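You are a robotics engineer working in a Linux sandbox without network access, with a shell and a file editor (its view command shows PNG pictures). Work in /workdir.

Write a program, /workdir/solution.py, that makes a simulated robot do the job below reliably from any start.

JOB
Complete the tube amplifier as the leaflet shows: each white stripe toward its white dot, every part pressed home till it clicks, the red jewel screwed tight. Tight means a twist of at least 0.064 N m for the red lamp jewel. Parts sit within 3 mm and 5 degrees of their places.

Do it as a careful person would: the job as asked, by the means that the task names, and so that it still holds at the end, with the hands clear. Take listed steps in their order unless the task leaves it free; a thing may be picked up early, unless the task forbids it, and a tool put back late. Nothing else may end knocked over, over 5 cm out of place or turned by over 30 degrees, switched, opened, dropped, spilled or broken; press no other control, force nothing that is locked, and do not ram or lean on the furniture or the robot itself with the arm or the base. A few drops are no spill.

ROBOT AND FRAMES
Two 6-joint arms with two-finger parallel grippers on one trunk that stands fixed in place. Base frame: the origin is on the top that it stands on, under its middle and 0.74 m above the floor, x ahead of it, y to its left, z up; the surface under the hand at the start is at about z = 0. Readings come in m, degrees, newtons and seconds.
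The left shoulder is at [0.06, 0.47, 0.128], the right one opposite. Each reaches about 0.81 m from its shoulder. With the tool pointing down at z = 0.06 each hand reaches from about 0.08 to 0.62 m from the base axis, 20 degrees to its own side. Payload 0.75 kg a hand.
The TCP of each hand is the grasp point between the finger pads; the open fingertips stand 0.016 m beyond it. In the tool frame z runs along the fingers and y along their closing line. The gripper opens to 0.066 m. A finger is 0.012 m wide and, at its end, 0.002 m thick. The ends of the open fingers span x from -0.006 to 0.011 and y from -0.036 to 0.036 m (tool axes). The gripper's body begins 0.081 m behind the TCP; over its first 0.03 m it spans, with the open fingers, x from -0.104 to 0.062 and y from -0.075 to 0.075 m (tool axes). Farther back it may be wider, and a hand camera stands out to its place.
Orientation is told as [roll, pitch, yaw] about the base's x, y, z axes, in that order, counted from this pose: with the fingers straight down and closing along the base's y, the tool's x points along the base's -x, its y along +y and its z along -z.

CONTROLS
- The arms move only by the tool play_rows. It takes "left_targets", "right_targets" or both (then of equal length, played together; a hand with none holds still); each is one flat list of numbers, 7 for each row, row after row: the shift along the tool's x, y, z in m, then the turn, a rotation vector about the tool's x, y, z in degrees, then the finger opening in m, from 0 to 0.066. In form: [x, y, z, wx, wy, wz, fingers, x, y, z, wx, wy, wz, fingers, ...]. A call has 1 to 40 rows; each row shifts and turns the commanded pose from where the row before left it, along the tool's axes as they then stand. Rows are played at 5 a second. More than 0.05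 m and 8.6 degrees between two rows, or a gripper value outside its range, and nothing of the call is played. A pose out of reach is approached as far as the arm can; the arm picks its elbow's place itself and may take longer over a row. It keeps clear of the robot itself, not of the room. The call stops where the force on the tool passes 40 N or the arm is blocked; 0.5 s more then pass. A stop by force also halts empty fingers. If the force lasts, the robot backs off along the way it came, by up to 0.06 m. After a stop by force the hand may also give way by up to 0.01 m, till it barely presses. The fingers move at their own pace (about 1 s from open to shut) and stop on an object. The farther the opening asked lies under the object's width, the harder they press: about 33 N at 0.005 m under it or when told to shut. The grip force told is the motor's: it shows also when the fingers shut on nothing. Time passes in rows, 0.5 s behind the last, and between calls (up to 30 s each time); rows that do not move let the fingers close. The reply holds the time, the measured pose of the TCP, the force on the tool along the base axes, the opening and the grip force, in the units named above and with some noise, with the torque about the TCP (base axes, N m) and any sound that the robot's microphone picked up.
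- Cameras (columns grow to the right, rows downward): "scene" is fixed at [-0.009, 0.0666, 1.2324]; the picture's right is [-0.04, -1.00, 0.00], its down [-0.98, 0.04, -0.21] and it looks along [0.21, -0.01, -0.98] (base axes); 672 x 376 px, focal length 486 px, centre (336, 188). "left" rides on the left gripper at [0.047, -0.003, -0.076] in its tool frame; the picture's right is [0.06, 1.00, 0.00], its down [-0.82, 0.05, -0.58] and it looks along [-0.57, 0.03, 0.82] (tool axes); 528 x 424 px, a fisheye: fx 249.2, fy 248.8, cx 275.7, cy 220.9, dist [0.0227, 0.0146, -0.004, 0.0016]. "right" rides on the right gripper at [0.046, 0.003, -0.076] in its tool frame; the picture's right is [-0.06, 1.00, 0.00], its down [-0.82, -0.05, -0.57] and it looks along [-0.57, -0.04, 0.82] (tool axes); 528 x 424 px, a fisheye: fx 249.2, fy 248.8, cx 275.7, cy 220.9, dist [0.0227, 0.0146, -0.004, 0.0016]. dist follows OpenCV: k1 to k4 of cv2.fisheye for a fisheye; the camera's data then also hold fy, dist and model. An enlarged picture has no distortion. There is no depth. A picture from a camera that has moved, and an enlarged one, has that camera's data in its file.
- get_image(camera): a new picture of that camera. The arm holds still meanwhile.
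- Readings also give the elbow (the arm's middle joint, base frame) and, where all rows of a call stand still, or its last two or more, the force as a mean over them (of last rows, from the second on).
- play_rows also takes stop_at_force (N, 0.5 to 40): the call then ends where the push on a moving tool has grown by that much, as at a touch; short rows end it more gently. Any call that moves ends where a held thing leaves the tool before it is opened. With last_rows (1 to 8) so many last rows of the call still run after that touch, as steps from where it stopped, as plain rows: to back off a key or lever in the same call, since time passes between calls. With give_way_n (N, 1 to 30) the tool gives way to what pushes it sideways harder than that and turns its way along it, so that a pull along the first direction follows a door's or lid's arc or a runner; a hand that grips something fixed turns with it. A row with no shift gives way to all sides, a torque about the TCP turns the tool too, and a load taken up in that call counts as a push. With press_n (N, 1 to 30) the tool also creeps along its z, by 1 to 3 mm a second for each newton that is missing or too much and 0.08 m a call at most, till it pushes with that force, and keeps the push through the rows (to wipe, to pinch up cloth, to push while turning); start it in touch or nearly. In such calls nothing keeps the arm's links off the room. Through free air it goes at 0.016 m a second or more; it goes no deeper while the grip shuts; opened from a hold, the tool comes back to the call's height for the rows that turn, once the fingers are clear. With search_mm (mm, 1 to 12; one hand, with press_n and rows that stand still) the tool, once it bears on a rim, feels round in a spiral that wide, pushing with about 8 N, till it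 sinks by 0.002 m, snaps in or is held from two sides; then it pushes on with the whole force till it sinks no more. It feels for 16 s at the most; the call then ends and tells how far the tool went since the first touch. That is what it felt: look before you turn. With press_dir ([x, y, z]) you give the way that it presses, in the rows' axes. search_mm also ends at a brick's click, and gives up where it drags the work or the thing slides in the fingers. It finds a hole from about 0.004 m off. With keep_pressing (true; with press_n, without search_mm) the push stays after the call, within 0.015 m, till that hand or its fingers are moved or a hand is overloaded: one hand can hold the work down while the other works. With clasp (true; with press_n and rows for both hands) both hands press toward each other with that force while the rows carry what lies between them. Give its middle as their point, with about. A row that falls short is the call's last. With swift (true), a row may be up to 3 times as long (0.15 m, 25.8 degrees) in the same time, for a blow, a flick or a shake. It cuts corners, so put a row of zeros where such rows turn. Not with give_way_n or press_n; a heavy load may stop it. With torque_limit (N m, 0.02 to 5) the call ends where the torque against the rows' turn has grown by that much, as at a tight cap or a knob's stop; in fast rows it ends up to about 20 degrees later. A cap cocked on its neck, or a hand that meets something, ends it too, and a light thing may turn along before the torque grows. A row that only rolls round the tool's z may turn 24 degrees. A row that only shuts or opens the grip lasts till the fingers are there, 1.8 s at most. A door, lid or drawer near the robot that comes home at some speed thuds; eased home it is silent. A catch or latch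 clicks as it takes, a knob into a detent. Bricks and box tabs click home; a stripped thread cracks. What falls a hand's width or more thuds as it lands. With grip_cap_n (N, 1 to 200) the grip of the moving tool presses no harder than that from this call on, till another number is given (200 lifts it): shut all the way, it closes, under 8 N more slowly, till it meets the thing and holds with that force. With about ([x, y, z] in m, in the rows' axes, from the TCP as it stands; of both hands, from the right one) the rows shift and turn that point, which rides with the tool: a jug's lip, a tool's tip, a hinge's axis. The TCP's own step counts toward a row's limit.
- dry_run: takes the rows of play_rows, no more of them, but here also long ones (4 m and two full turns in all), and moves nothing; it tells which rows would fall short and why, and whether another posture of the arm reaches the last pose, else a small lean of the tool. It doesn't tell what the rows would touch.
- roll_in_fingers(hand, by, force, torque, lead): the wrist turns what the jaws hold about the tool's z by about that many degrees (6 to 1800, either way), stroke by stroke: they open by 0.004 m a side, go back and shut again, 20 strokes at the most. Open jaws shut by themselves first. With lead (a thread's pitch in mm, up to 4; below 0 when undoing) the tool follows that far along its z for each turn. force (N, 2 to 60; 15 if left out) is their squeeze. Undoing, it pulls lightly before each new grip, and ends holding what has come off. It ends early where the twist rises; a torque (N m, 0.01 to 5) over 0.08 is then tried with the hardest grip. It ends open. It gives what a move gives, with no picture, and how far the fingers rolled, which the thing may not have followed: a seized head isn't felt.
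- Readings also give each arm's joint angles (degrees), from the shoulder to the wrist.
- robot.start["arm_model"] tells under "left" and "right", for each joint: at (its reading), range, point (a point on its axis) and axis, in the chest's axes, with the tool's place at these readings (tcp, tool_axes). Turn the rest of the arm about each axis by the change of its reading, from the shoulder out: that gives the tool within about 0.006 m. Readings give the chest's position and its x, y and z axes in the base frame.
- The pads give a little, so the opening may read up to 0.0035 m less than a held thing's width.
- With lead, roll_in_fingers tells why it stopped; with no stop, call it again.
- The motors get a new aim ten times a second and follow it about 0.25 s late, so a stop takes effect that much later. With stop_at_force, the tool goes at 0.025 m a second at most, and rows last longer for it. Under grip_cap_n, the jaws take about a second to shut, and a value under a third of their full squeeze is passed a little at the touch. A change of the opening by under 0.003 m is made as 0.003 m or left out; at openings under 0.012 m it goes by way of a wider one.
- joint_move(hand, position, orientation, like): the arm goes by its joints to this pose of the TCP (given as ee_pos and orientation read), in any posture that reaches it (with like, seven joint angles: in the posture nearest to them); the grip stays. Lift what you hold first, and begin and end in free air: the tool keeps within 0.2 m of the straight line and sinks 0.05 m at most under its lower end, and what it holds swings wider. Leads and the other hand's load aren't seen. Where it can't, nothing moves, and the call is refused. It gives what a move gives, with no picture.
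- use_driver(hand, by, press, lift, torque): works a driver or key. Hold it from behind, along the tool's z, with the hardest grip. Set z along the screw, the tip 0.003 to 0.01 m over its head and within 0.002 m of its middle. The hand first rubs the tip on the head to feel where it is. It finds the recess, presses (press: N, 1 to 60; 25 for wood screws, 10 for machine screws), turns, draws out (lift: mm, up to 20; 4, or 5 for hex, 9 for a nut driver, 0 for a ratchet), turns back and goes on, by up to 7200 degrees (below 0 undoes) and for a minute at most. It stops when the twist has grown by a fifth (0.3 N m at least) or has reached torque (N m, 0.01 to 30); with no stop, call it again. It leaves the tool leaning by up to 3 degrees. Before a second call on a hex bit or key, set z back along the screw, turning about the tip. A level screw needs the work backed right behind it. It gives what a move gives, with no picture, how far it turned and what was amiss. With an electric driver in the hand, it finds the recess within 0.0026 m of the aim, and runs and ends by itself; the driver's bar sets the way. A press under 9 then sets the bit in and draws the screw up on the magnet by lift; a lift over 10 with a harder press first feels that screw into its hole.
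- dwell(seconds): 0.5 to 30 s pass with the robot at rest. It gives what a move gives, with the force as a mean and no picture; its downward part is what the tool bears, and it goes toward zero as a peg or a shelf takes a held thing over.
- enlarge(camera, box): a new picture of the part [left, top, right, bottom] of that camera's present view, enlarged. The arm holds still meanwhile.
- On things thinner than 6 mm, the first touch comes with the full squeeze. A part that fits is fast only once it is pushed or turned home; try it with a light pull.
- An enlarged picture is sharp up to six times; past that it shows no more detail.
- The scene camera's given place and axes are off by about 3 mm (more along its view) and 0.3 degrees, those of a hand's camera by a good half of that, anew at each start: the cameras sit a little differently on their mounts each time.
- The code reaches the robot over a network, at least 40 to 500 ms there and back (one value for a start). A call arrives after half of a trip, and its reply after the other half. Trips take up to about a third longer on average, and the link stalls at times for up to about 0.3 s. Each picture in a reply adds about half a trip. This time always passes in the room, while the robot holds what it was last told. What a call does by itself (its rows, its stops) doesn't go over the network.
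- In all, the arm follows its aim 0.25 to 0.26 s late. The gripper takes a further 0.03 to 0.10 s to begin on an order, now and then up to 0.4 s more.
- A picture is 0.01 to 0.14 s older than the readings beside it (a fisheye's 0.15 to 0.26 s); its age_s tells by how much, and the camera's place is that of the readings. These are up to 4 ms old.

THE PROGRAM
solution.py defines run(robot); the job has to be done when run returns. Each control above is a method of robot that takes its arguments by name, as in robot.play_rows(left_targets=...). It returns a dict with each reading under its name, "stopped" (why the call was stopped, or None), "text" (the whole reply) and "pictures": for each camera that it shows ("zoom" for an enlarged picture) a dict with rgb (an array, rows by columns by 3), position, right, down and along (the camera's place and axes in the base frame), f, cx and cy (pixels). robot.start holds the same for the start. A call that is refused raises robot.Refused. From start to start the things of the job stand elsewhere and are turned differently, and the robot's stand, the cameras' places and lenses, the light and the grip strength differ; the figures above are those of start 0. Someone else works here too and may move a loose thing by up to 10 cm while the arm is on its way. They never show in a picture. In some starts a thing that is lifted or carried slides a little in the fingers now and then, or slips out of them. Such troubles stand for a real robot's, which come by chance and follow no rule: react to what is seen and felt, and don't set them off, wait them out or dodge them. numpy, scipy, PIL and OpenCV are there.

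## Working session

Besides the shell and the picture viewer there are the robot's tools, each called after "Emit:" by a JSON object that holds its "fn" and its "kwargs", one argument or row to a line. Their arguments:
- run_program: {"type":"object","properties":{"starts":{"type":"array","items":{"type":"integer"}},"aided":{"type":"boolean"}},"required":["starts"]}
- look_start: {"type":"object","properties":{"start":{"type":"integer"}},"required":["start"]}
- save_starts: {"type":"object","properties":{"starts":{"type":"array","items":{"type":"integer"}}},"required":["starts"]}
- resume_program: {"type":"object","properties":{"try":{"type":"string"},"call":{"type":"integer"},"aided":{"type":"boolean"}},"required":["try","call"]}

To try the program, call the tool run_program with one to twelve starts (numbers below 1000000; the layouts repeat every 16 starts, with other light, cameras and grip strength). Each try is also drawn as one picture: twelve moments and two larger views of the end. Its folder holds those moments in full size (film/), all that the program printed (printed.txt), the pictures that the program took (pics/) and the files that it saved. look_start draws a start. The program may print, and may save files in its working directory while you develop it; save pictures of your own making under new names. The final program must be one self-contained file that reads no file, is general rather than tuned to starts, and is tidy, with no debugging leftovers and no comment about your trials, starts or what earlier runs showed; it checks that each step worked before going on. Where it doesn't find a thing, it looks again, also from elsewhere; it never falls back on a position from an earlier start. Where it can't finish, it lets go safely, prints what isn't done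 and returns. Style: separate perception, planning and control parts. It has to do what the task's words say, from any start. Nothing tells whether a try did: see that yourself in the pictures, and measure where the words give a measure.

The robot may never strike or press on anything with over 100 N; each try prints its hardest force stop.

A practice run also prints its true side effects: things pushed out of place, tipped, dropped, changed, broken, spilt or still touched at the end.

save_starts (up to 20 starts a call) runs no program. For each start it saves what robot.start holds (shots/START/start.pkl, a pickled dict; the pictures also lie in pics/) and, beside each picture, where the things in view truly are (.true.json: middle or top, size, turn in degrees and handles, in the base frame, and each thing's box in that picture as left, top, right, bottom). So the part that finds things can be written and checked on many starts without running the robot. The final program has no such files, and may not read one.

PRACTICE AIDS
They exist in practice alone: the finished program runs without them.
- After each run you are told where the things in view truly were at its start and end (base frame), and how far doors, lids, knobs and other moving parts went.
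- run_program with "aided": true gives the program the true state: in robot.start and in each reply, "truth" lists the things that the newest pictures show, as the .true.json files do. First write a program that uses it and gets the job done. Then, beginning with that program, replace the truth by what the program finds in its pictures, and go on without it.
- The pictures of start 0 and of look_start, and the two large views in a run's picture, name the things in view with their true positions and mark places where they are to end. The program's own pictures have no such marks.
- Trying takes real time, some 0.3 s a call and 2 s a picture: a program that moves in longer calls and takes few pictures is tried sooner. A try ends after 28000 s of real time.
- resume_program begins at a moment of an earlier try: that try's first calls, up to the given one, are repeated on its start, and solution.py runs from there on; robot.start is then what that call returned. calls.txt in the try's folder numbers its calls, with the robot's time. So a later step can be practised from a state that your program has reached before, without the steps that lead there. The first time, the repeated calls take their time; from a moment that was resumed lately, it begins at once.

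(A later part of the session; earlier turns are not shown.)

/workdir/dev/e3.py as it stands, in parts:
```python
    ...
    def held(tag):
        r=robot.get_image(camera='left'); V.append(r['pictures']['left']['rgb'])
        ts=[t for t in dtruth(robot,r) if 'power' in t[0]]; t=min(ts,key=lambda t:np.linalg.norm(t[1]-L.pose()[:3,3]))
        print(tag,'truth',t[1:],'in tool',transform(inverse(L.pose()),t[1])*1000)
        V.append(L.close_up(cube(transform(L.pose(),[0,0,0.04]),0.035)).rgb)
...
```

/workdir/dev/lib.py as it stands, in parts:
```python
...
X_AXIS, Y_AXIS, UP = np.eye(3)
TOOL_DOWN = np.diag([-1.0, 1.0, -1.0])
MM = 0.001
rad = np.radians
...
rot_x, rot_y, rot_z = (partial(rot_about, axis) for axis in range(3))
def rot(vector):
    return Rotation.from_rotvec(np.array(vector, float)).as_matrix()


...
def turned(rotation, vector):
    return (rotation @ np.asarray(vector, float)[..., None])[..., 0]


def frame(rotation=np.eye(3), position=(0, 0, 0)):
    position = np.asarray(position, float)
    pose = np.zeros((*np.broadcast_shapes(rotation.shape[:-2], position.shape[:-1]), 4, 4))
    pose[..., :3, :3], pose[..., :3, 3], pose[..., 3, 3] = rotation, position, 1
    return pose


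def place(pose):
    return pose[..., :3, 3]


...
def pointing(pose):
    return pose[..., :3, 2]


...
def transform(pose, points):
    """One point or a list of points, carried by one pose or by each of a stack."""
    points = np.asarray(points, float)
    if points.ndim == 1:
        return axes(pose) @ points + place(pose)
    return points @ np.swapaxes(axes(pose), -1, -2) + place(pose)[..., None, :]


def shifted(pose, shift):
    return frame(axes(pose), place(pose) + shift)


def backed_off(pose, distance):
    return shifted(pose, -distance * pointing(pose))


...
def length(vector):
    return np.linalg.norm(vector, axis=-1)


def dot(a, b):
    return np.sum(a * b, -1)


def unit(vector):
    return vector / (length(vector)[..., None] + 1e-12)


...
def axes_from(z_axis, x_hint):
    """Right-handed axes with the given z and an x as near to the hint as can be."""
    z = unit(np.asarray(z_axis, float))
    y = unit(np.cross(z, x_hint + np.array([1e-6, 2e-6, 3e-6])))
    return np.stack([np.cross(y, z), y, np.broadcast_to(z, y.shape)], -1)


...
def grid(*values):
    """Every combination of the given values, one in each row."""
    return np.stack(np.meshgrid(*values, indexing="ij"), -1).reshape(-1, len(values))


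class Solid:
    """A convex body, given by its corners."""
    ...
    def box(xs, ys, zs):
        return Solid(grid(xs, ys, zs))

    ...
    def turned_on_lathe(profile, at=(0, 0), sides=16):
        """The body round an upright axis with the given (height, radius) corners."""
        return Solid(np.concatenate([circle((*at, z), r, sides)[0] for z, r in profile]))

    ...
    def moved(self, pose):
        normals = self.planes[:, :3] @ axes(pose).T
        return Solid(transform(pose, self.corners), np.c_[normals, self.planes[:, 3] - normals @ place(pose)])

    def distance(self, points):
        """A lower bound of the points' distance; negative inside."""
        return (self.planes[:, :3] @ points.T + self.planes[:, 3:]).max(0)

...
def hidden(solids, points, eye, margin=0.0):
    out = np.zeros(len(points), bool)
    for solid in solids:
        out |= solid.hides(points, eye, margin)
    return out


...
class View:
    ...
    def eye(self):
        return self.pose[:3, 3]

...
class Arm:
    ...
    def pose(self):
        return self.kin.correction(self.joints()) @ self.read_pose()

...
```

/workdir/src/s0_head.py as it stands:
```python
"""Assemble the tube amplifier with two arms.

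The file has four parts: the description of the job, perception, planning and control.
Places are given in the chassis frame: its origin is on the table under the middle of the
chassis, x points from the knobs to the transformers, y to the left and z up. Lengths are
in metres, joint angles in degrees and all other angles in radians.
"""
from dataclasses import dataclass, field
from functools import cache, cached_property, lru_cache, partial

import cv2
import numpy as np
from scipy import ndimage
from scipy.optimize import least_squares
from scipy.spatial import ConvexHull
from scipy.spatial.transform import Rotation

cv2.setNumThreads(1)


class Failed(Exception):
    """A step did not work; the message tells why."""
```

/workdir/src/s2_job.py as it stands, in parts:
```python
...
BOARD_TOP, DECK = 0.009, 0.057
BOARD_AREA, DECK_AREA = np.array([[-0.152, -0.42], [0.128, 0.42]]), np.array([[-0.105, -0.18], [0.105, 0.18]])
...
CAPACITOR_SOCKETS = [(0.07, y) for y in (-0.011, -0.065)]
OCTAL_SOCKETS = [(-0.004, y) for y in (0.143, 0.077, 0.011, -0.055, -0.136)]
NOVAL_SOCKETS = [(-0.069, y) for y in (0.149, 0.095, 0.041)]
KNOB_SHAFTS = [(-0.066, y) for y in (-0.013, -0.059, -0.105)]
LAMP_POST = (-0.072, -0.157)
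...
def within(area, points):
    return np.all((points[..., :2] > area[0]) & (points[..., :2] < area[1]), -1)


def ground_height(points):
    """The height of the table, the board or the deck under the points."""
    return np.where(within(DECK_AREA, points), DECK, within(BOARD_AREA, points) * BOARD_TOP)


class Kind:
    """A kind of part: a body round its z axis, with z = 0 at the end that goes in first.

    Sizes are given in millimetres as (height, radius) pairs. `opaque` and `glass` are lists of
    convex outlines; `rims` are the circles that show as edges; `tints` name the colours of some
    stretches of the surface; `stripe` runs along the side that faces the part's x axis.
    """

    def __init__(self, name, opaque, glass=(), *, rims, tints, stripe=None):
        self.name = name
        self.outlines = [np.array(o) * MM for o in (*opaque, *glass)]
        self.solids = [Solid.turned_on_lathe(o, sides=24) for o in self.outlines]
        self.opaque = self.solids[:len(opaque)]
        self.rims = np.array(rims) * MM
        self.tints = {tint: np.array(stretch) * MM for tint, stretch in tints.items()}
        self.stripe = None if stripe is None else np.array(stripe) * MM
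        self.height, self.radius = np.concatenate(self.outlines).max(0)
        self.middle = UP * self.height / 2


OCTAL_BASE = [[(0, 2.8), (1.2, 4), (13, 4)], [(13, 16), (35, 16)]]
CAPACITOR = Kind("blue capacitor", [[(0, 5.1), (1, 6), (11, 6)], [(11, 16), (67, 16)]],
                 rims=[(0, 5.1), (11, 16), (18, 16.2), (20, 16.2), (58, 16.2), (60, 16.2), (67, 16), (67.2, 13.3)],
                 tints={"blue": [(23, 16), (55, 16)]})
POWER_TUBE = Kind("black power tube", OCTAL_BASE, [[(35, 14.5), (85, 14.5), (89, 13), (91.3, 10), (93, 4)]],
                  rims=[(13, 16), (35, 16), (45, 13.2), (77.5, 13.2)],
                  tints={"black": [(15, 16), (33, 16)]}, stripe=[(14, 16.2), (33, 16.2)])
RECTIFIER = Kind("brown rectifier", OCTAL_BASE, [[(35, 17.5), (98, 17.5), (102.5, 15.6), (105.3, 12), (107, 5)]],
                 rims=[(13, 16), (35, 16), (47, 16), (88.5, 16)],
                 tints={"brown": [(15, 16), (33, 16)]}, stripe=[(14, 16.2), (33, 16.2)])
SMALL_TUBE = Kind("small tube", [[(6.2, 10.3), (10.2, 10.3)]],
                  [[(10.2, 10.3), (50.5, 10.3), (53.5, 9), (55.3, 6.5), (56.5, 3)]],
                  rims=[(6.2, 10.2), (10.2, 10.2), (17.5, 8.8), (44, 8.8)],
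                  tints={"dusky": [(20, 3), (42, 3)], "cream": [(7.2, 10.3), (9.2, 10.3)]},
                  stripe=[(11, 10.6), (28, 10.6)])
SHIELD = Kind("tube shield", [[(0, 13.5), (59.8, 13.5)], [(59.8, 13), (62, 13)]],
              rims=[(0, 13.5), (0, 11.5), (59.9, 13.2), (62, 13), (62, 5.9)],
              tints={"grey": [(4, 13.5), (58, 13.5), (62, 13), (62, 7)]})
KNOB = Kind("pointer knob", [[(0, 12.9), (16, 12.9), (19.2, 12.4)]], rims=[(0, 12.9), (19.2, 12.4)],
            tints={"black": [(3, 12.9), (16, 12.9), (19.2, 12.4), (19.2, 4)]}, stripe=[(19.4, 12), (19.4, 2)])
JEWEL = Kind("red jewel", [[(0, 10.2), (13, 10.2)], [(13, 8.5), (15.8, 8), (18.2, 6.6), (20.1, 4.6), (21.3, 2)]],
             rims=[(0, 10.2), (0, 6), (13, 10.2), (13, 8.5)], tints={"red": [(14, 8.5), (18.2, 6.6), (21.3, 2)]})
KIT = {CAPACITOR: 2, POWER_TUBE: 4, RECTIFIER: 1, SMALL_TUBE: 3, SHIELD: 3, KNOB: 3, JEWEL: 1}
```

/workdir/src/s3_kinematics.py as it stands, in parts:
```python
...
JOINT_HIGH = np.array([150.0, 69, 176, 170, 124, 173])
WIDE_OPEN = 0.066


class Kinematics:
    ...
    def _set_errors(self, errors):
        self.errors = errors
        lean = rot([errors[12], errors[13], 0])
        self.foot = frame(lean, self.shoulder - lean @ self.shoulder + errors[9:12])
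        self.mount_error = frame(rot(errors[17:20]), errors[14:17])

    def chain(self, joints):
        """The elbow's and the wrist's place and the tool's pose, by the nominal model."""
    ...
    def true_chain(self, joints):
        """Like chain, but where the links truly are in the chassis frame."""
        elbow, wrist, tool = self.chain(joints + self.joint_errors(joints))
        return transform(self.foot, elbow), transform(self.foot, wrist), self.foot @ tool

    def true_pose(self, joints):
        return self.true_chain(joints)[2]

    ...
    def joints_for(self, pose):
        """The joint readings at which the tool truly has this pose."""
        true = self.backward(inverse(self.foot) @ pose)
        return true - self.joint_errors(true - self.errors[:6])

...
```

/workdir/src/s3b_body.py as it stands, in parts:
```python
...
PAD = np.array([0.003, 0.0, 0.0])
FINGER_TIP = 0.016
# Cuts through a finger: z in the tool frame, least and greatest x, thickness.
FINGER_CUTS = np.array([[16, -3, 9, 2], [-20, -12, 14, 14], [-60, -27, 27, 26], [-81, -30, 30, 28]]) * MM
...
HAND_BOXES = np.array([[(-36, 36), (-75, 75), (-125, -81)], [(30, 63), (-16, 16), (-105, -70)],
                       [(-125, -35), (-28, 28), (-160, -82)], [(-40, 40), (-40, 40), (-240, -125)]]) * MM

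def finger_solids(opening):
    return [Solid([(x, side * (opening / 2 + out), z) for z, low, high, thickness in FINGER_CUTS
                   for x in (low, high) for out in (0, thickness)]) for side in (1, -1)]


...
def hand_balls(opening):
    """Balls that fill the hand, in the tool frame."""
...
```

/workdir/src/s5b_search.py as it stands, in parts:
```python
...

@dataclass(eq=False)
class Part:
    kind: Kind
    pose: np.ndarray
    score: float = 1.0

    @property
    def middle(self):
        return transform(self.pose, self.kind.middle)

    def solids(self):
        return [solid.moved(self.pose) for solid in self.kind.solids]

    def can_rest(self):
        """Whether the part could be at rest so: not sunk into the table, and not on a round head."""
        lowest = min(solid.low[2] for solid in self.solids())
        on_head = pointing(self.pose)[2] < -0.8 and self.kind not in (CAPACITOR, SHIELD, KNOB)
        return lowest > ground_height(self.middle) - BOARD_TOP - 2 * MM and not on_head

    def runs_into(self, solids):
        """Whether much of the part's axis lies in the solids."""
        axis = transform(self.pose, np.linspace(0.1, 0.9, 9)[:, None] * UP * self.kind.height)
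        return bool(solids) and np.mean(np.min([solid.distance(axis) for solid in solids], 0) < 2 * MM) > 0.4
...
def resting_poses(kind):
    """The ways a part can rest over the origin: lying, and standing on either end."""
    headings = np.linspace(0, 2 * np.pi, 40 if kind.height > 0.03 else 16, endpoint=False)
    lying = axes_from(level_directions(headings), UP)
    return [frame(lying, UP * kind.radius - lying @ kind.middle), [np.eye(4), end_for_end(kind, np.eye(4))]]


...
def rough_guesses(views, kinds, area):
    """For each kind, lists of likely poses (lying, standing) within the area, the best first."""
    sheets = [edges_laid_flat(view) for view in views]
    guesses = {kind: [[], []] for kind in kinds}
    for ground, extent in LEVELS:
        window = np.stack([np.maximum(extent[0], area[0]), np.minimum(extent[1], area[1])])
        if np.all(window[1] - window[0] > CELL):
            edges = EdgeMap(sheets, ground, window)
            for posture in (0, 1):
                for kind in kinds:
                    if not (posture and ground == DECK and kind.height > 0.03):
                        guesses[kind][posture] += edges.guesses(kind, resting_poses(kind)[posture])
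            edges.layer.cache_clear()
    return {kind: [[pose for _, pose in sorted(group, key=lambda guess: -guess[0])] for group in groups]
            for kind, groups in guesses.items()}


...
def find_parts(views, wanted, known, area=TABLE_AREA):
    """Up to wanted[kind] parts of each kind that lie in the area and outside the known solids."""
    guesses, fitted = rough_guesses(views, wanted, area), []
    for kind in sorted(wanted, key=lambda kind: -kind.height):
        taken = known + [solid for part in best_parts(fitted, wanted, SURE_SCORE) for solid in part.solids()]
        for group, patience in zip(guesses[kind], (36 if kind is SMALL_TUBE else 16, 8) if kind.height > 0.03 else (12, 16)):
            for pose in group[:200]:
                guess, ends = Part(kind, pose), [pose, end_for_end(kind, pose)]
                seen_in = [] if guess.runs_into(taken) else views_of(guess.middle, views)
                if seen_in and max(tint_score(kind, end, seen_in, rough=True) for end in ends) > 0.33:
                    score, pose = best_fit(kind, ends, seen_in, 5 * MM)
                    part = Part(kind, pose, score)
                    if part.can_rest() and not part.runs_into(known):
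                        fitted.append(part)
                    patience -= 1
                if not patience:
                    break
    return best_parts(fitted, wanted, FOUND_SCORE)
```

```bash
cd /workdir; python3 - <<'E'
p='src/s2_job.py'; s=open(p).read()
s=s.replace('''    stretches of the surface; `stripe` runs along the side that faces the part's x axis.
    """

    def __init__(self, name, opaque, glass=(), *, rims, tints, stripe=None):
        self.name = name
''','''    stretches of the surface; `stripe` runs along the side that faces the part's x axis. The
    fingers may hold it between the two heights `holds`, where it is `width` wide.
    """

    def __init__(self, name, opaque, glass=(), *, rims, tints, holds, width, stripe=None):
        self.name, self.holds, self.width = name, np.array(holds) * MM, width * MM
''')
s=s.replace("        self.middle = UP * self.height / 2\n","        self.middle, self.short = UP * self.height / 2, self.height < 0.03\n")
s=s.replace('tints={"blue": [(23, 16), (55, 16)]})','tints={"blue": [(23, 16), (55, 16)]}, holds=(22, 54), width=32)')
s=s.replace('tints={"black": [(15, 16), (33, 16)]}, stripe=[(14, 16.2), (33, 16.2)])','tints={"black": [(15, 16), (33, 16)]}, holds=(46, 74), width=29, stripe=OCTAL_STRIPE)')
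s=s.replace('tints={"brown": [(15, 16), (33, 16)]}, stripe=[(14, 16.2), (33, 16.2)])','tints={"brown": [(15, 16), (33, 16)]}, holds=(50, 86), width=35, stripe=OCTAL_STRIPE)')
s=s.replace('''OCTAL_BASE = [[(0, 2.8), (1.2, 4), (13, 4)], [(13, 16), (35, 16)]]''','''OCTAL_BASE, OCTAL_STRIPE = [[(0, 2.8), (1.2, 4), (13, 4)], [(13, 16), (35, 16)]], [(14, 16.2), (33, 16.2)]''')
s=s.replace('                  stripe=[(11, 10.6), (28, 10.6)])','                  holds=(18, 42), width=20.6, stripe=[(11, 10.6), (28, 10.6)])')
s=s.replace('(62, 13), (62, 7)]})','(62, 13), (62, 7)]}, holds=(13, 50), width=27)')
s=s.replace('''rims=[(0, 12.9), (19.2, 12.4)],
            tints={"black": [(3, 12.9), (16, 12.9), (19.2, 12.4), (19.2, 4)]}, stripe=[(19.4, 12), (19.4, 2)])''','''rims=[(0, 12.9), (0, 3.5), (19.2, 12.4)],
            tints={"black": [(0, 6), (0, 12.9), (16, 12.9), (19.2, 12.4), (19.2, 4)]},
            holds=(9.5, 9.5), width=25.8, stripe=[(19.4, 12), (19.4, 2)])''')
s=s.replace('tints={"red": [(14, 8.5), (18.2, 6.6), (21.3, 2)]})','tints={"red": [(14, 8.5), (18.2, 6.6), (21.3, 2)]},\n             holds=(8, 8), width=20.2)')
a=s.index('KIT = ')
s=s[:a]+'''

@dataclass(eq=False)
class Seat:
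    """Where a part is at home, and how far above that it first meets something."""
    kind: Kind
    pose: np.ndarray
    entry: float


def seats(kind, places, above_deck, entry):
    return [Seat(kind, frame(rot_z(np.pi), (x, y, DECK + above_deck * MM)), entry * MM) for x, y in places]


# In the leaflet's order. Every white dot lies on the -x side of its seat.
SEATS = (seats(CAPACITOR, CAPACITOR_SOCKETS, 1, 11) + seats(POWER_TUBE, OCTAL_SOCKETS[:4], -0.3, 13)
         + seats(RECTIFIER, OCTAL_SOCKETS[4:], -0.3, 13) + seats(SMALL_TUBE, NOVAL_SOCKETS, 0.8, 6.2)
         + seats(SHIELD, NOVAL_SOCKETS, 0.5, 57) + seats(KNOB, KNOB_SHAFTS, 2, 13) + seats(JEWEL, [LAMP_POST], 1, 11.5))
KIT = Counter(seat.kind for seat in SEATS)


'''
open(p,'w').write(s)
p='src/s0_head.py'; s=open(p).read()
s=s.replace("from dataclasses","from collections import Counter\nfrom dataclasses").replace("from scipy.spatial import ConvexHull","from scipy.sparse.csgraph import dijkstra\nfrom scipy.spatial import ConvexHull")
open(p,'w').write(s)
p='src/s5b_search.py'; s=open(p).read()
s=s.replace("40 if kind.height > 0.03 else 16","16 if kind.short else 40").replace("if not (posture and ground == DECK and kind.height > 0.03):","if kind.short or not (posture and ground == DECK):")
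s=s.replace("(36 if kind is SMALL_TUBE else 16, 8) if kind.height > 0.03 else (12, 16)","(12, 16) if kind.short else (36 if kind is SMALL_TUBE else 16, 8)")
open(p,'w').write(s)

p='src/s3b_body.py'; s=open(p).read()
s=s.replace('''def finger_solids(opening):
    return [Solid([(x, side * (opening / 2 + out), z) for z, low, high, thickness in FINGER_CUTS
                   for x in (low, high) for out in (0, thickness)]) for side in (1, -1)]
''','''@cache
def hand_solids(opening):
    """The two fingers and the boxes of the hand, in the tool frame."""
    fingers = [Solid([(x, side * (opening / 2 + out), z) for z, low, high, thickness in FINGER_CUTS
                      for x in (low, high) for out in (0, thickness)]) for side in (1, -1)]
    return fingers + [Solid.box(*box) for box in HAND_BOXES]
''')
s+='''def part_balls(kind, pose):
    """Balls that fill a part at the given pose."""
    heights = np.linspace(0.4 * kind.radius, kind.height - 0.4 * kind.radius, int(kind.height / 0.012) + 1)
    return np.c_[transform(pose, heights[:, None] * UP), np.full(len(heights), kind.radius)]


def rod(start, end, radius):
    body = Solid.turned_on_lathe([(-radius / 2, radius), (length(end - start) + radius / 2, radius)], sides=8)
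    return body.moved(frame(axes_from(end - start, X_AXIS), start))


def arm_solids(kin, joints, opening):
    elbow, wrist, tool = kin.true_chain(joints)
    return ([solid.moved(tool) for solid in hand_solids(opening)]
            + [rod(kin.true_shoulder, elbow, UPPER_ARM_RADIUS), rod(elbow, wrist, FOREARM_RADIUS)])


def stand_solids(kins):
    """The arms' feet and the post between them."""
    feet = [Solid.turned_on_lathe(profile, kin.true_shoulder[:2], sides=12) for kin in kins
            for profile in ([(0, 0.113), (0.022, 0.113)], [(0, 0.075), (0.17, 0.075)])]
    middle = np.mean([kin.true_shoulder[:2] for kin in kins], 0) - [kins[0].shoulder[0], 0]
    return feet + [Solid.turned_on_lathe(profile, middle, sides=12)
                   for profile in ([(0, 0.06), (0.13, 0.05)], [(0, 0.04), (1.0, 0.04)])]


def gap_to_solids(centres, radii, solids, enough=0.03):
    """For each stack of balls: its least distance from the solids, counted up to `enough`."""
    points, radii = centres.reshape(-1, 3), np.broadcast_to(radii, centres.shape[:-1]).ravel()
    order = np.argsort(points[:, 2] - radii)
    points, radii, gaps = points[order], radii[order], np.full(len(points), enough)
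    low, high = points.T - (radii + enough), points.T + (radii + enough)
    lowest, highest = low.min(1), high.max(1)
    for solid in solids:
        if np.all(solid.low < highest) and np.all(solid.high > lowest):
            count = np.searchsorted(low[2], solid.high[2])
            near = np.flatnonzero((high[1, :count] > solid.low[1]) & (low[1, :count] < solid.high[1])
                                  & (high[0, :count] > solid.low[0]) & (low[0, :count] < solid.high[0])
                                  & (high[2, :count] > solid.low[2]))
            gaps[near] = np.minimum(gaps[near], solid.distance(points[near]) - radii[near])
    gaps[order] = gaps.copy()
    return gaps.reshape(centres.shape[:-1]).min(-1)


def gap_to_link(centres, radii, start, end, radius):
    along, offsets = (end - start)[:, None], centres - start[:, None]
    nearest = np.clip(dot(offsets, along) / dot(along, along), 0, 1)[..., None] * along
    return (length(offsets - nearest) - radii - radius).min(-1)


def arm_gaps(kin, joints, balls, solids):
    """For each row of joint angles: how near the arm, with these balls as its hand, comes to the
    solids or to itself."""
    elbow, wrist, tool = kin.true_chain(joints)
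    shoulder = np.broadcast_to(kin.true_shoulder, elbow.shape)
    hand, outer = transform(tool, balls[:, :3]), (balls[:, 2] > -0.15) & (balls[:, 3] > 0.008)
    links = [shoulder + (elbow - shoulder) * share for share in (0.7, 1.0)]
    links += [elbow + (wrist - elbow) * share for share in (0.2, 0.4, 0.6, 0.8)]
    radii = np.r_[balls[:, 3], [UPPER_ARM_RADIUS] * 2, [FOREARM_RADIUS] * 4]
    return np.min([gap_to_solids(np.concatenate([hand, np.stack(links, 1)], 1), radii, solids),
                   gap_to_link(hand[:, outer], balls[outer, 3], elbow, links[-1], FOREARM_RADIUS - 0.01),
                   gap_to_link(hand[:, outer], balls[outer, 3], shoulder, elbow, UPPER_ARM_RADIUS - 0.01)], 0)


'''
s=s.replace("FINGER_TIP = 0.016\n","FINGER_TIP, UPPER_ARM_RADIUS, FOREARM_RADIUS = 0.016, 0.06, 0.04\n")
open(p,'w').write(s)
p='src/s3_kinematics.py'; s=open(p).read()
s=s.replace("        self.mount_error = frame(rot(errors[17:20]), errors[14:17])\n","        self.mount_error = frame(rot(errors[17:20]), errors[14:17])\n        self.true_shoulder = transform(self.foot, self.shoulder)\n")
open(p,'w').write(s)
E
cat > src/s6_plan.py <<'E'
# ======================================================================================
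# Planning
# ======================================================================================

TABLE = Solid.box((-0.6, 0.6), (-1.0, 1.0), (-0.2, 0.0))
# Parts may lie anywhere without having been seen, so the hands travel above this slab.
CLUTTER = Solid.box((-0.6, 0.6), (-1.0, 1.0), (-0.2, 0.035))
TRAVEL_GAP, APPROACH, HOVER = 0.02, 0.06, 0.012
JOINT_LEVERS = rad(np.array([0.45, 0.45, 0.35, 0.15, 0.2, 0.08]))
LOOK_TURN = rot_y(rad(10))
REGRASP_COST, TURNS = 1.5, 36
HANDOVER_ZONE = np.array([[-0.24, -0.16, 0.08], [-0.1, 0.16, 0.2]])


@dataclass
class Scene:
    """What is known to stand where."""
    fixed: list
    loose: list = field(default_factory=list)
    seated: list = field(default_factory=list)

    def solids(self, without=None):
        parts = [part for part in self.loose + self.seated if part is not without]
        return self.fixed + [solid for part in parts for solid in part.solids()]


@dataclass
class Move:
    """A planned tool pose for an arm, with the fingers' opening on the way there."""
    arm: object
    pose: np.ndarray
    opening: float
    cost: float


def cheapest(costs, surcharge, chunk=60):
    """The index and the total of the lowest cost, where surcharge(indices) is dear to work out."""
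    order, best, best_cost = np.argsort(costs), None, np.inf
    order = order[np.isfinite(costs[order])][:40 * chunk]
    for first in range(0, len(order), chunk):
        batch = order[first:first + chunk]
        if costs[batch[0]] >= best_cost - 0.1:
            break
        totals = costs[batch] + surcharge(batch)
        if totals.min() < best_cost:
            best, best_cost = batch[np.argmin(totals)], totals.min()
    return best, best_cost


def crowding(gaps, least, ample):
    """The cost of coming near to things: nothing from an ample gap on, endless under the least."""
    return np.where(gaps < least, np.inf, 3 * np.clip((ample - gaps) / (ample - least), 0, None) ** 2)


def strain(kin, poses):
    """The cost of nearness to the arm's limits, for each row of poses that are gone through."""
    return crowding(kin.room(kin.joints_for(poses)).min(-1), 0.0, 12.0) / 3


def grasps(heights, tilts, depths):
    """Tool poses in a part's frame. The pads meet its axis at a height, a depth beyond the TCP; the
    tool is tilted from the part's top and turned round it. Returns the poses, heights, tilts, depths."""
    height, tilt, depth, turn = grid(heights, tilts, depths, np.arange(TURNS) * 2 * np.pi / TURNS).T
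    rotation = rot_z(turn) @ rot_y(tilt) @ TOOL_DOWN
    pads = turned(rotation, PAD + UP * depth[:, None])
    return frame(rotation, UP * height[:, None] - pads), height, tilt, depth


def grasp_tilt(grip):
    """The angle between the tool and the direction in which the held part goes in."""
    return np.arccos(np.clip(-grip[..., 2, 2], -1, 1))


def open_for(kind, spare=0.014):
    return round(float(kind.width + spare), 3)


def random_turns(rng, count):
    return Rotation.from_quat(rng.normal(size=(count, 4))).as_matrix()


class Planner:
    """Chooses grasps, places and paths. It moves nothing."""

    def __init__(self, scene, arms):
        self.scene, self.arms, self.rng = scene, arms, np.random.default_rng(0)

    def other(self, arm):
        return self.arms[1 - self.arms.index(arm)]

    def surroundings(self, arm, without=None):
        return self.scene.solids(without) + self.other(arm).solids()

    @staticmethod
    def gaps(arm, poses, balls, solids):
        """For each row of poses: how near the arm comes to the solids."""
        joints = arm.kin.joints_for(poses)
        return arm_gaps(arm.kin, joints.reshape(-1, 6), balls, solids).reshape(joints.shape[:-1]).min(-1)

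    # ---- paths

    def path(self, arm, goal):
        """Joint angles that lead to the goal with room to spare, or None."""
        start, balls = arm.joints(), arm.balls()
        solids = self.surroundings(arm) + [CLUTTER]
        ends = np.stack([start, goal])
        end_gaps = np.stack([arm_gaps(arm.kin, ends, balls, solids[:-1]), arm_gaps(arm.kin, ends, balls, solids[-1:])])

        def clear(joints):
            from_ends = length((joints[:, None] - ends) * JOINT_LEVERS)
            needed = np.minimum(end_gaps[:, None] - 0.002 + 0.12 * from_ends, TRAVEL_GAP).min(-1)
            return ((arm_gaps(arm.kin, joints, balls, solids[:-1]) > needed[0])
                    & (arm_gaps(arm.kin, joints, balls, solids[-1:]) > needed[1]))

        def passable(a, b):
            return clear(np.linspace(a, b, int(length((b - a) * JOINT_LEVERS) / 0.015) + 3)[1:-1]).all()

        if passable(start, goal):
            return [goal]
        for spread in (12, 30, 50):
            nodes = self.stepping_stones(arm.kin, start, goal, spread)
            route = shortest_route(np.r_[ends, nodes[clear(nodes)][:70]], passable)
            if route:
                return route
        return None

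    def stepping_stones(self, kin, start, goal, spread):
        """Joint angles that a path might pass: lifted or drawn back from the ends, and scattered."""
        poses = kin.true_pose(np.linspace(start, goal, 5))
        lifted = [shifted(poses, UP * rise) for rise in (0.03, 0.07, 0.12, 0.18)]
        lifted += [backed_off(poses[::4], distance) for distance in (0.04, 0.1)]
        scattered = start + (goal - start) * self.rng.uniform(-0.1, 1.1, (150, 1)) + self.rng.normal(0, spread, (150, 6))
        nodes = np.r_[kin.joints_for(np.concatenate(lifted)), [PARKED], scattered]
        return nodes[kin.room(nodes) > 0]

    # ---- looking

    def look(self, arm, points, badness, distance=0.2):
        """A move from which the arm's camera sees the points. badness(directions) rates the
        directions from their middle to the eye."""
        directions = unit(self.rng.normal(size=(500, 3)))
        directions = directions[np.argsort(badness(directions))[:110]]
        which, farther, roll = grid(np.arange(len(directions)), (0, 0.04, 0.1), rad(np.arange(0, 360, 30))).T
        direction = directions[which.astype(int)]
        eyes = points.mean(0) + direction * (distance + farther)[:, None]
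        rotation = axes_from(-direction, UP) @ rot_z(roll) @ LOOK_TURN
        poses = frame(rotation, eyes - rotation @ place(arm.kin.mount))
        travel = length((arm.kin.joints_for(poses) - arm.joints()) * JOINT_LEVERS)
        solids, balls = self.surroundings(arm), hand_balls(WIDE_OPEN)
        blinds = self.scene.solids() + self.other(arm).solids(loaded=False)
        blinds = [solid for solid in blinds if solid.distance(points).min() > 0]

        def surcharge(batch):
            costs = crowding(self.gaps(arm, poses[batch, None], balls, solids + [CLUTTER]), 0.012, 0.025)
            for k in np.argsort(costs)[:12]:
                costs[k] += 4 * np.mean(hidden(solids_between(blinds, points, eyes[batch[k]]), points, eyes[batch[k]])) - 4
            return costs + 4

        costs = badness(direction) + 8 * farther + 0.6 * travel + strain(arm.kin, poses[:, None])
        best, cost = cheapest(costs, surcharge, chunk=30)
        return None if best is None else Move(arm, poses[best], WIDE_OPEN, cost)

    # ---- seating

    def seating_costs(self, arm, seat, poses, without=None):
        """The cost of seating a part for each of the tool's poses with the part at home."""
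        stages = np.stack([poses, shifted(poses, UP * (seat.entry + HOVER)), backed_off(poses, 0.045)], 1)
        tilt = np.arccos(np.clip(-pointing(poses)[:, 2], -1, 1))
        costs = strain(arm.kin, stages) + (tilt / rad(8 if seat.kind is JEWEL else 20)) ** 2
        usable = np.isfinite(costs) & (tilt < rad(48))
        costs[~usable] = np.inf
        if usable.any():
            solids = [solid for solid in self.scene.solids(without)
                      if not (solid.distance(place(seat.pose)[None] + 0.005 * UP)[0] < 0)]
            gaps = self.gaps(arm, stages[usable], hand_balls(open_for(seat.kind, 0.01)), solids)
            costs[usable] += crowding(gaps, 0.0005, 0.008) / (3 if seat.kind.short else 1)
        return costs

    def seating(self, arm, seat):
        """The move that takes the held part home, or None if this grasp will not do."""
        turns = [0.0] if seat.kind.stripe is not None else np.arange(TURNS) * 2 * np.pi / TURNS
        poses = seat.pose @ frame(rot_z(np.array(turns))) @ inverse(arm.grip)
        costs = self.seating_costs(arm, seat, poses)
        travel = length((arm.kin.joints_for(poses) - arm.joints()) * JOINT_LEVERS)
        best = np.argmin(costs + travel)
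        return Move(arm, poses[best], arm.opening, costs[best]) if np.isfinite(costs[best]) else None

    def grasp_options(self, seat, roll_known):
        """For each arm: grasps of the part and what it costs to get it home from each."""
        kind = seat.kind
        (low, high), depths = kind.holds, np.array([9.5] if kind.short else [3, 7, 10.5]) * MM
        final = grasps([high], rad(np.arange(-40, 41, 8)), depths[:1])[0]
        final_costs = {}
        for arm in self.arms:
            costs = self.seating_costs(arm, seat, seat.pose @ final).reshape(-1, TURNS)
            costs = np.minimum(ndimage.maximum_filter1d(costs, 3, mode="wrap"), costs + 1.5)
            if kind.stripe is None or not roll_known:
                costs[:] = costs.min(1, keepdims=True)
            final_costs[arm] = costs.ravel()
        options = {}
        for arm in self.arms:
            own, others = final_costs[arm].min(), final_costs[self.other(arm)].min()
            if kind.short:
                poses, _, tilt, _ = grasps([high], rad(np.arange(-165, 181, 15)), depths)
                costs = min(own, others) + REGRASP_COST * np.where(np.abs(tilt) < rad(61), 1, 2) + (tilt / 2) ** 2
            else:
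                poses, height, tilt, depth = grasps(np.linspace(low, high, 4), rad([-120, -105, -90, -75, -60, -45, 45,
                                                                                    60, 75, 90, 105, 120]), depths)
                share = (height - low) / (high - low)
                from_low = others + REGRASP_COST + 2 * share + ((np.abs(tilt) - rad(100)) / rad(50)) ** 2 + 0.4 * (tilt < 0)
                from_high = own + 2 * REGRASP_COST + 2 * (1 - share) + ((np.abs(tilt) - rad(80)) / rad(60)) ** 2
                costs = np.minimum(np.where(share < 0.7, from_low, np.inf), from_high) + 60 * (depth - depths[0])
            options[arm] = np.r_[final, poses], np.r_[final_costs[arm], costs]
        return options

    # ---- picking up and putting down

    def pick(self, arm, part, options, least_gap=0.0005):
        """The best move to take a loose part, or None."""
        poses = part.pose @ options[0]
        steep = (pointing(poses)[:, 2] < -0.45) & np.isfinite(options[1])
        poses, costs = poses[steep], options[1][steep]
        stages = np.stack([poses, shifted(poses, 0.02 * UP), backed_off(poses, APPROACH / 2), backed_off(poses, APPROACH)], 1)
        costs = costs + strain(arm.kin, stages) + (np.arccos(-pointing(poses)[:, 2].clip(-1, 1)) / rad(45)) ** 2
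        solids, best_move = self.scene.solids(part), None
        for spare, penalty in ((0.016, 0.0), (0.007, 0.7)):
            opening = open_for(part.kind, spare)
            best, cost = cheapest(costs + penalty, lambda batch: crowding(
                self.gaps(arm, stages[batch][:, [0, 2, 3]], hand_balls(opening), solids), least_gap, 0.005) / 2)
            if best is not None and (best_move is None or cost < best_move.cost):
                best_move = Move(arm, poses[best], opening, cost)
        return best_move

    def put_down(self, arm):
        """A move that sets the held part on a free spot, standing if it can, or None."""
        kind, count = arm.held.kind, 1500
        lying, standing = resting_poses(kind)[0][0], np.eye(4)
        upright = self.rng.random(count) < (0.6 if kind.short else 0)
        spots = np.c_[self.rng.uniform(-0.26, 0.08, count), self.rng.uniform(-0.4, 0.4, count), np.zeros(count)]
        spots[:, 2] = ground_height(spots)
        rests = frame(rot_z(self.rng.uniform(0, 2 * np.pi, count)), spots) @ np.where(
            upright[:, None, None], standing, lying @ frame(rot_z(self.rng.uniform(0, 2 * np.pi, count))))
        poses = rests @ inverse(arm.grip)
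        stages = np.stack([poses, shifted(poses, 0.03 * UP), backed_off(poses, APPROACH)], 1)
        solids = self.scene.solids()
        others = [solid for solid in solids if solid is not TABLE]
        on_board = within(BOARD_AREA + [[0.04], [-0.04]], spots)
        middles = spots[:, None] + UP * np.where(on_board, 0.075, 0.01)[:, None, None]
        room = gap_to_solids(middles, kind.height / 2, others, enough=0.06)
        costs = (strain(arm.kin, stages) + 3 * ~upright + np.arccos(-pointing(poses)[:, 2].clip(-1, 1)) ** 2
                 + crowding(room, 0.02, 0.06) + 5 * length(spots - [-0.2, -0.15 * arm.kin.side, 0])
                 + np.where(on_board | (spots[:, 2] > 0), np.inf, 0))
        opening = open_for(kind)
        best, cost = cheapest(costs, lambda batch: crowding(
            self.gaps(arm, stages[batch], hand_balls(opening), solids), -0.001, 0.004) / 3)
        return None if best is None else Move(arm, poses[best], opening, cost)

    # ---- handing over

    def handover(self, giver, options):
        """Moves for the giver and the taker that bring both hands to the held part, or None."""
        taker, kind = self.other(giver), giver.held.kind
        opening, closed = open_for(kind), open_for(kind, 0)
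        finite = np.flatnonzero(np.isfinite(options[1]))
        finite = finite[np.argsort(options[1][finite] + self.rng.uniform(0, 0.2, len(finite)))][:900]
        meetings, balls = giver.grip @ options[0][finite], hand_balls(opening)
        gaps = [gap_to_solids(transform(backed_off(relative, back), balls[:, :3]), balls[:, 3], hand_solids(closed))
                for relative in (meetings, inverse(meetings)) for back in (0, 0.025, 0.05)]
        costs = options[1][finite] + crowding(np.min(gaps, 0), 0.002, 0.012)
        chosen = np.argsort(costs)[:60:3]
        meetings, costs = meetings[chosen], costs[chosen]

        middle = (giver.kin.true_shoulder + taker.kin.true_shoulder) / 2 * [0, 1, 0]
        gives = frame(random_turns(self.rng, 3000), middle + self.rng.uniform(*HANDOVER_ZONE, (3000, 3)))
        gives = np.r_[gives, [giver.pose()]]
        give_stages = np.stack([gives, backed_off(gives, 0.05)], 1)
        travel = length((giver.kin.joints_for(gives) - giver.joints()) * JOINT_LEVERS)
        give_costs = (strain(giver.kin, give_stages) + 6 * place(gives)[:, 2] + 0.4 * travel + 0.3 * (travel > 0.01)
                      + 2 * length((place(gives) - middle - HANDOVER_ZONE.mean(0))[:, :2])
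                      + crowding(-pointing(gives)[:, 2], -0.4, 0.5) / 2)
        usable = np.argsort(give_costs)[:500]
        give_stages, give_costs = give_stages[usable], give_costs[usable]
        takes = (give_stages[:, None, 0] @ meetings).reshape(-1, 4, 4)
        take_stages = np.stack([takes, backed_off(takes, APPROACH)], 1)
        costs = ((give_costs[:, None] + costs).ravel() + strain(taker.kin, take_stages)
                 + crowding(-pointing(takes)[:, 2], -0.4, 0.5) / 2)
        solids = self.scene.solids() + [CLUTTER]

        def surcharge(batch):
            mine = give_stages[batch // len(meetings)]
            gaps = np.minimum(self.gaps(giver, mine, np.r_[balls, giver.cargo()], solids),
                              self.gaps(taker, take_stages[batch], balls, solids))
            return crowding(np.minimum(gaps, links_gap(giver.kin, mine[:, 0], taker.kin, takes[batch])), 0.012, 0.025)

        best, cost = cheapest(costs, surcharge)
        if best is None:
            return None
        return (Move(giver, give_stages[best // len(meetings), 0], giver.opening, cost),
                Move(taker, takes[best], opening, cost))


def links_gap(kin, poses, other_kin, other_poses):
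    """How near each arm's forearm comes to the other arm's forearm and hand."""
    chains = [k.true_chain(k.joints_for(p)) for k, p in ((kin, poses), (other_kin, other_poses))]
    gaps = []
    for (elbow, wrist, _), (far_elbow, far_wrist, far_tool) in (chains, chains[::-1]):
        along = np.stack([*np.linspace(far_elbow, far_wrist, 6), *np.linspace(far_wrist, place(far_tool), 5)], 1)
        gaps.append(gap_to_link(along, np.r_[[FOREARM_RADIUS] * 7, 0.06, 0.09, 0.06, 0.03], elbow, wrist, FOREARM_RADIUS))
    return np.minimum(*gaps)


def solids_between(solids, points, eye):
    """Those of the solids that may stand between the eye and the points."""
    low, high = np.minimum(points.min(0), eye) - 0.005, np.maximum(points.max(0), eye) + 0.005
    return [solid for solid in solids if np.all(solid.low < high) and np.all(solid.high > low)]


def shortest_route(nodes, passable):
    """The shortest way from the first node to the second; its legs are tested only when needed."""
    distances = length((nodes[:, None] - nodes) * JOINT_LEVERS) + 0.05
    tested = set()
    for _ in range(150):
        before = dijkstra(distances, indices=0, return_predecessors=True)[1]
        if before[1] < 0:
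            break
        route = [1]
        while route[0]:
            route.insert(0, before[route[0]])
        for a, b in zip(route, route[1:]):
            if (a, b) not in tested and not passable(nodes[a], nodes[b]):
                distances[a, b] = distances[b, a] = np.inf
                break
            tested.add((a, b))
        else:
            return list(nodes[route[1:]])
    return None


E
python3 - <<'E'
p='/workdir/src/s3_kinematics.py'; s=open(p).read()
s=s.replace("WIDE_OPEN = 0.066\n","PARKED = np.array([0.0, -19, 91, 0, 109, 0])\nWIDE_OPEN = 0.066\n")
open(p,'w').write(s)
E
sed -n 1,12p dev/e5.py
```

```text
def run(robot):
    arms=dsetup(robot); L,R=arms['left'],arms['right']; D=[]
    for q in ([69.2,-5.6,118.2,28.3,28.7,134.7],[45,25,50,10,100,20.]):
        R.follow([np.array(q)]); c=R.kin.backward(R.command)
        for d in [0.1]*16+[0]*3+[-0.1]*22+[0.3]*8+[0.05]*8:
            c=c+d; R.play([R.kin.forward(c)]); D.append((c.copy(),R.joints(),R.kin.backward(R.read_pose())))
    dump('d',D)
```

```bash
cd /workdir; ls; wc -l src/*.py dev/devtools.py dev/e*.py
```

```text
data
dev
pics
runs
shots
solution.py
src
start0
   26 src/s0_head.py
  185 src/s1_geometry.py
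  112 src/s2_job.py
  128 src/s3_kinematics.py
  105 src/s3b_body.py
  171 src/s4_view.py
  191 src/s5_parts.py
  165 src/s5b_search.py
   64 src/s5c_obstacles.py
  338 src/s6_plan.py
  100 src/s7_arm.py
   70 dev/devtools.py
   46 dev/e1.py
   25 dev/e2.py
   27 dev/e3.py
   45 dev/e4.py
    7 dev/e5.py
   20 dev/e6.py
   22 dev/e7.py
 1847 total
```

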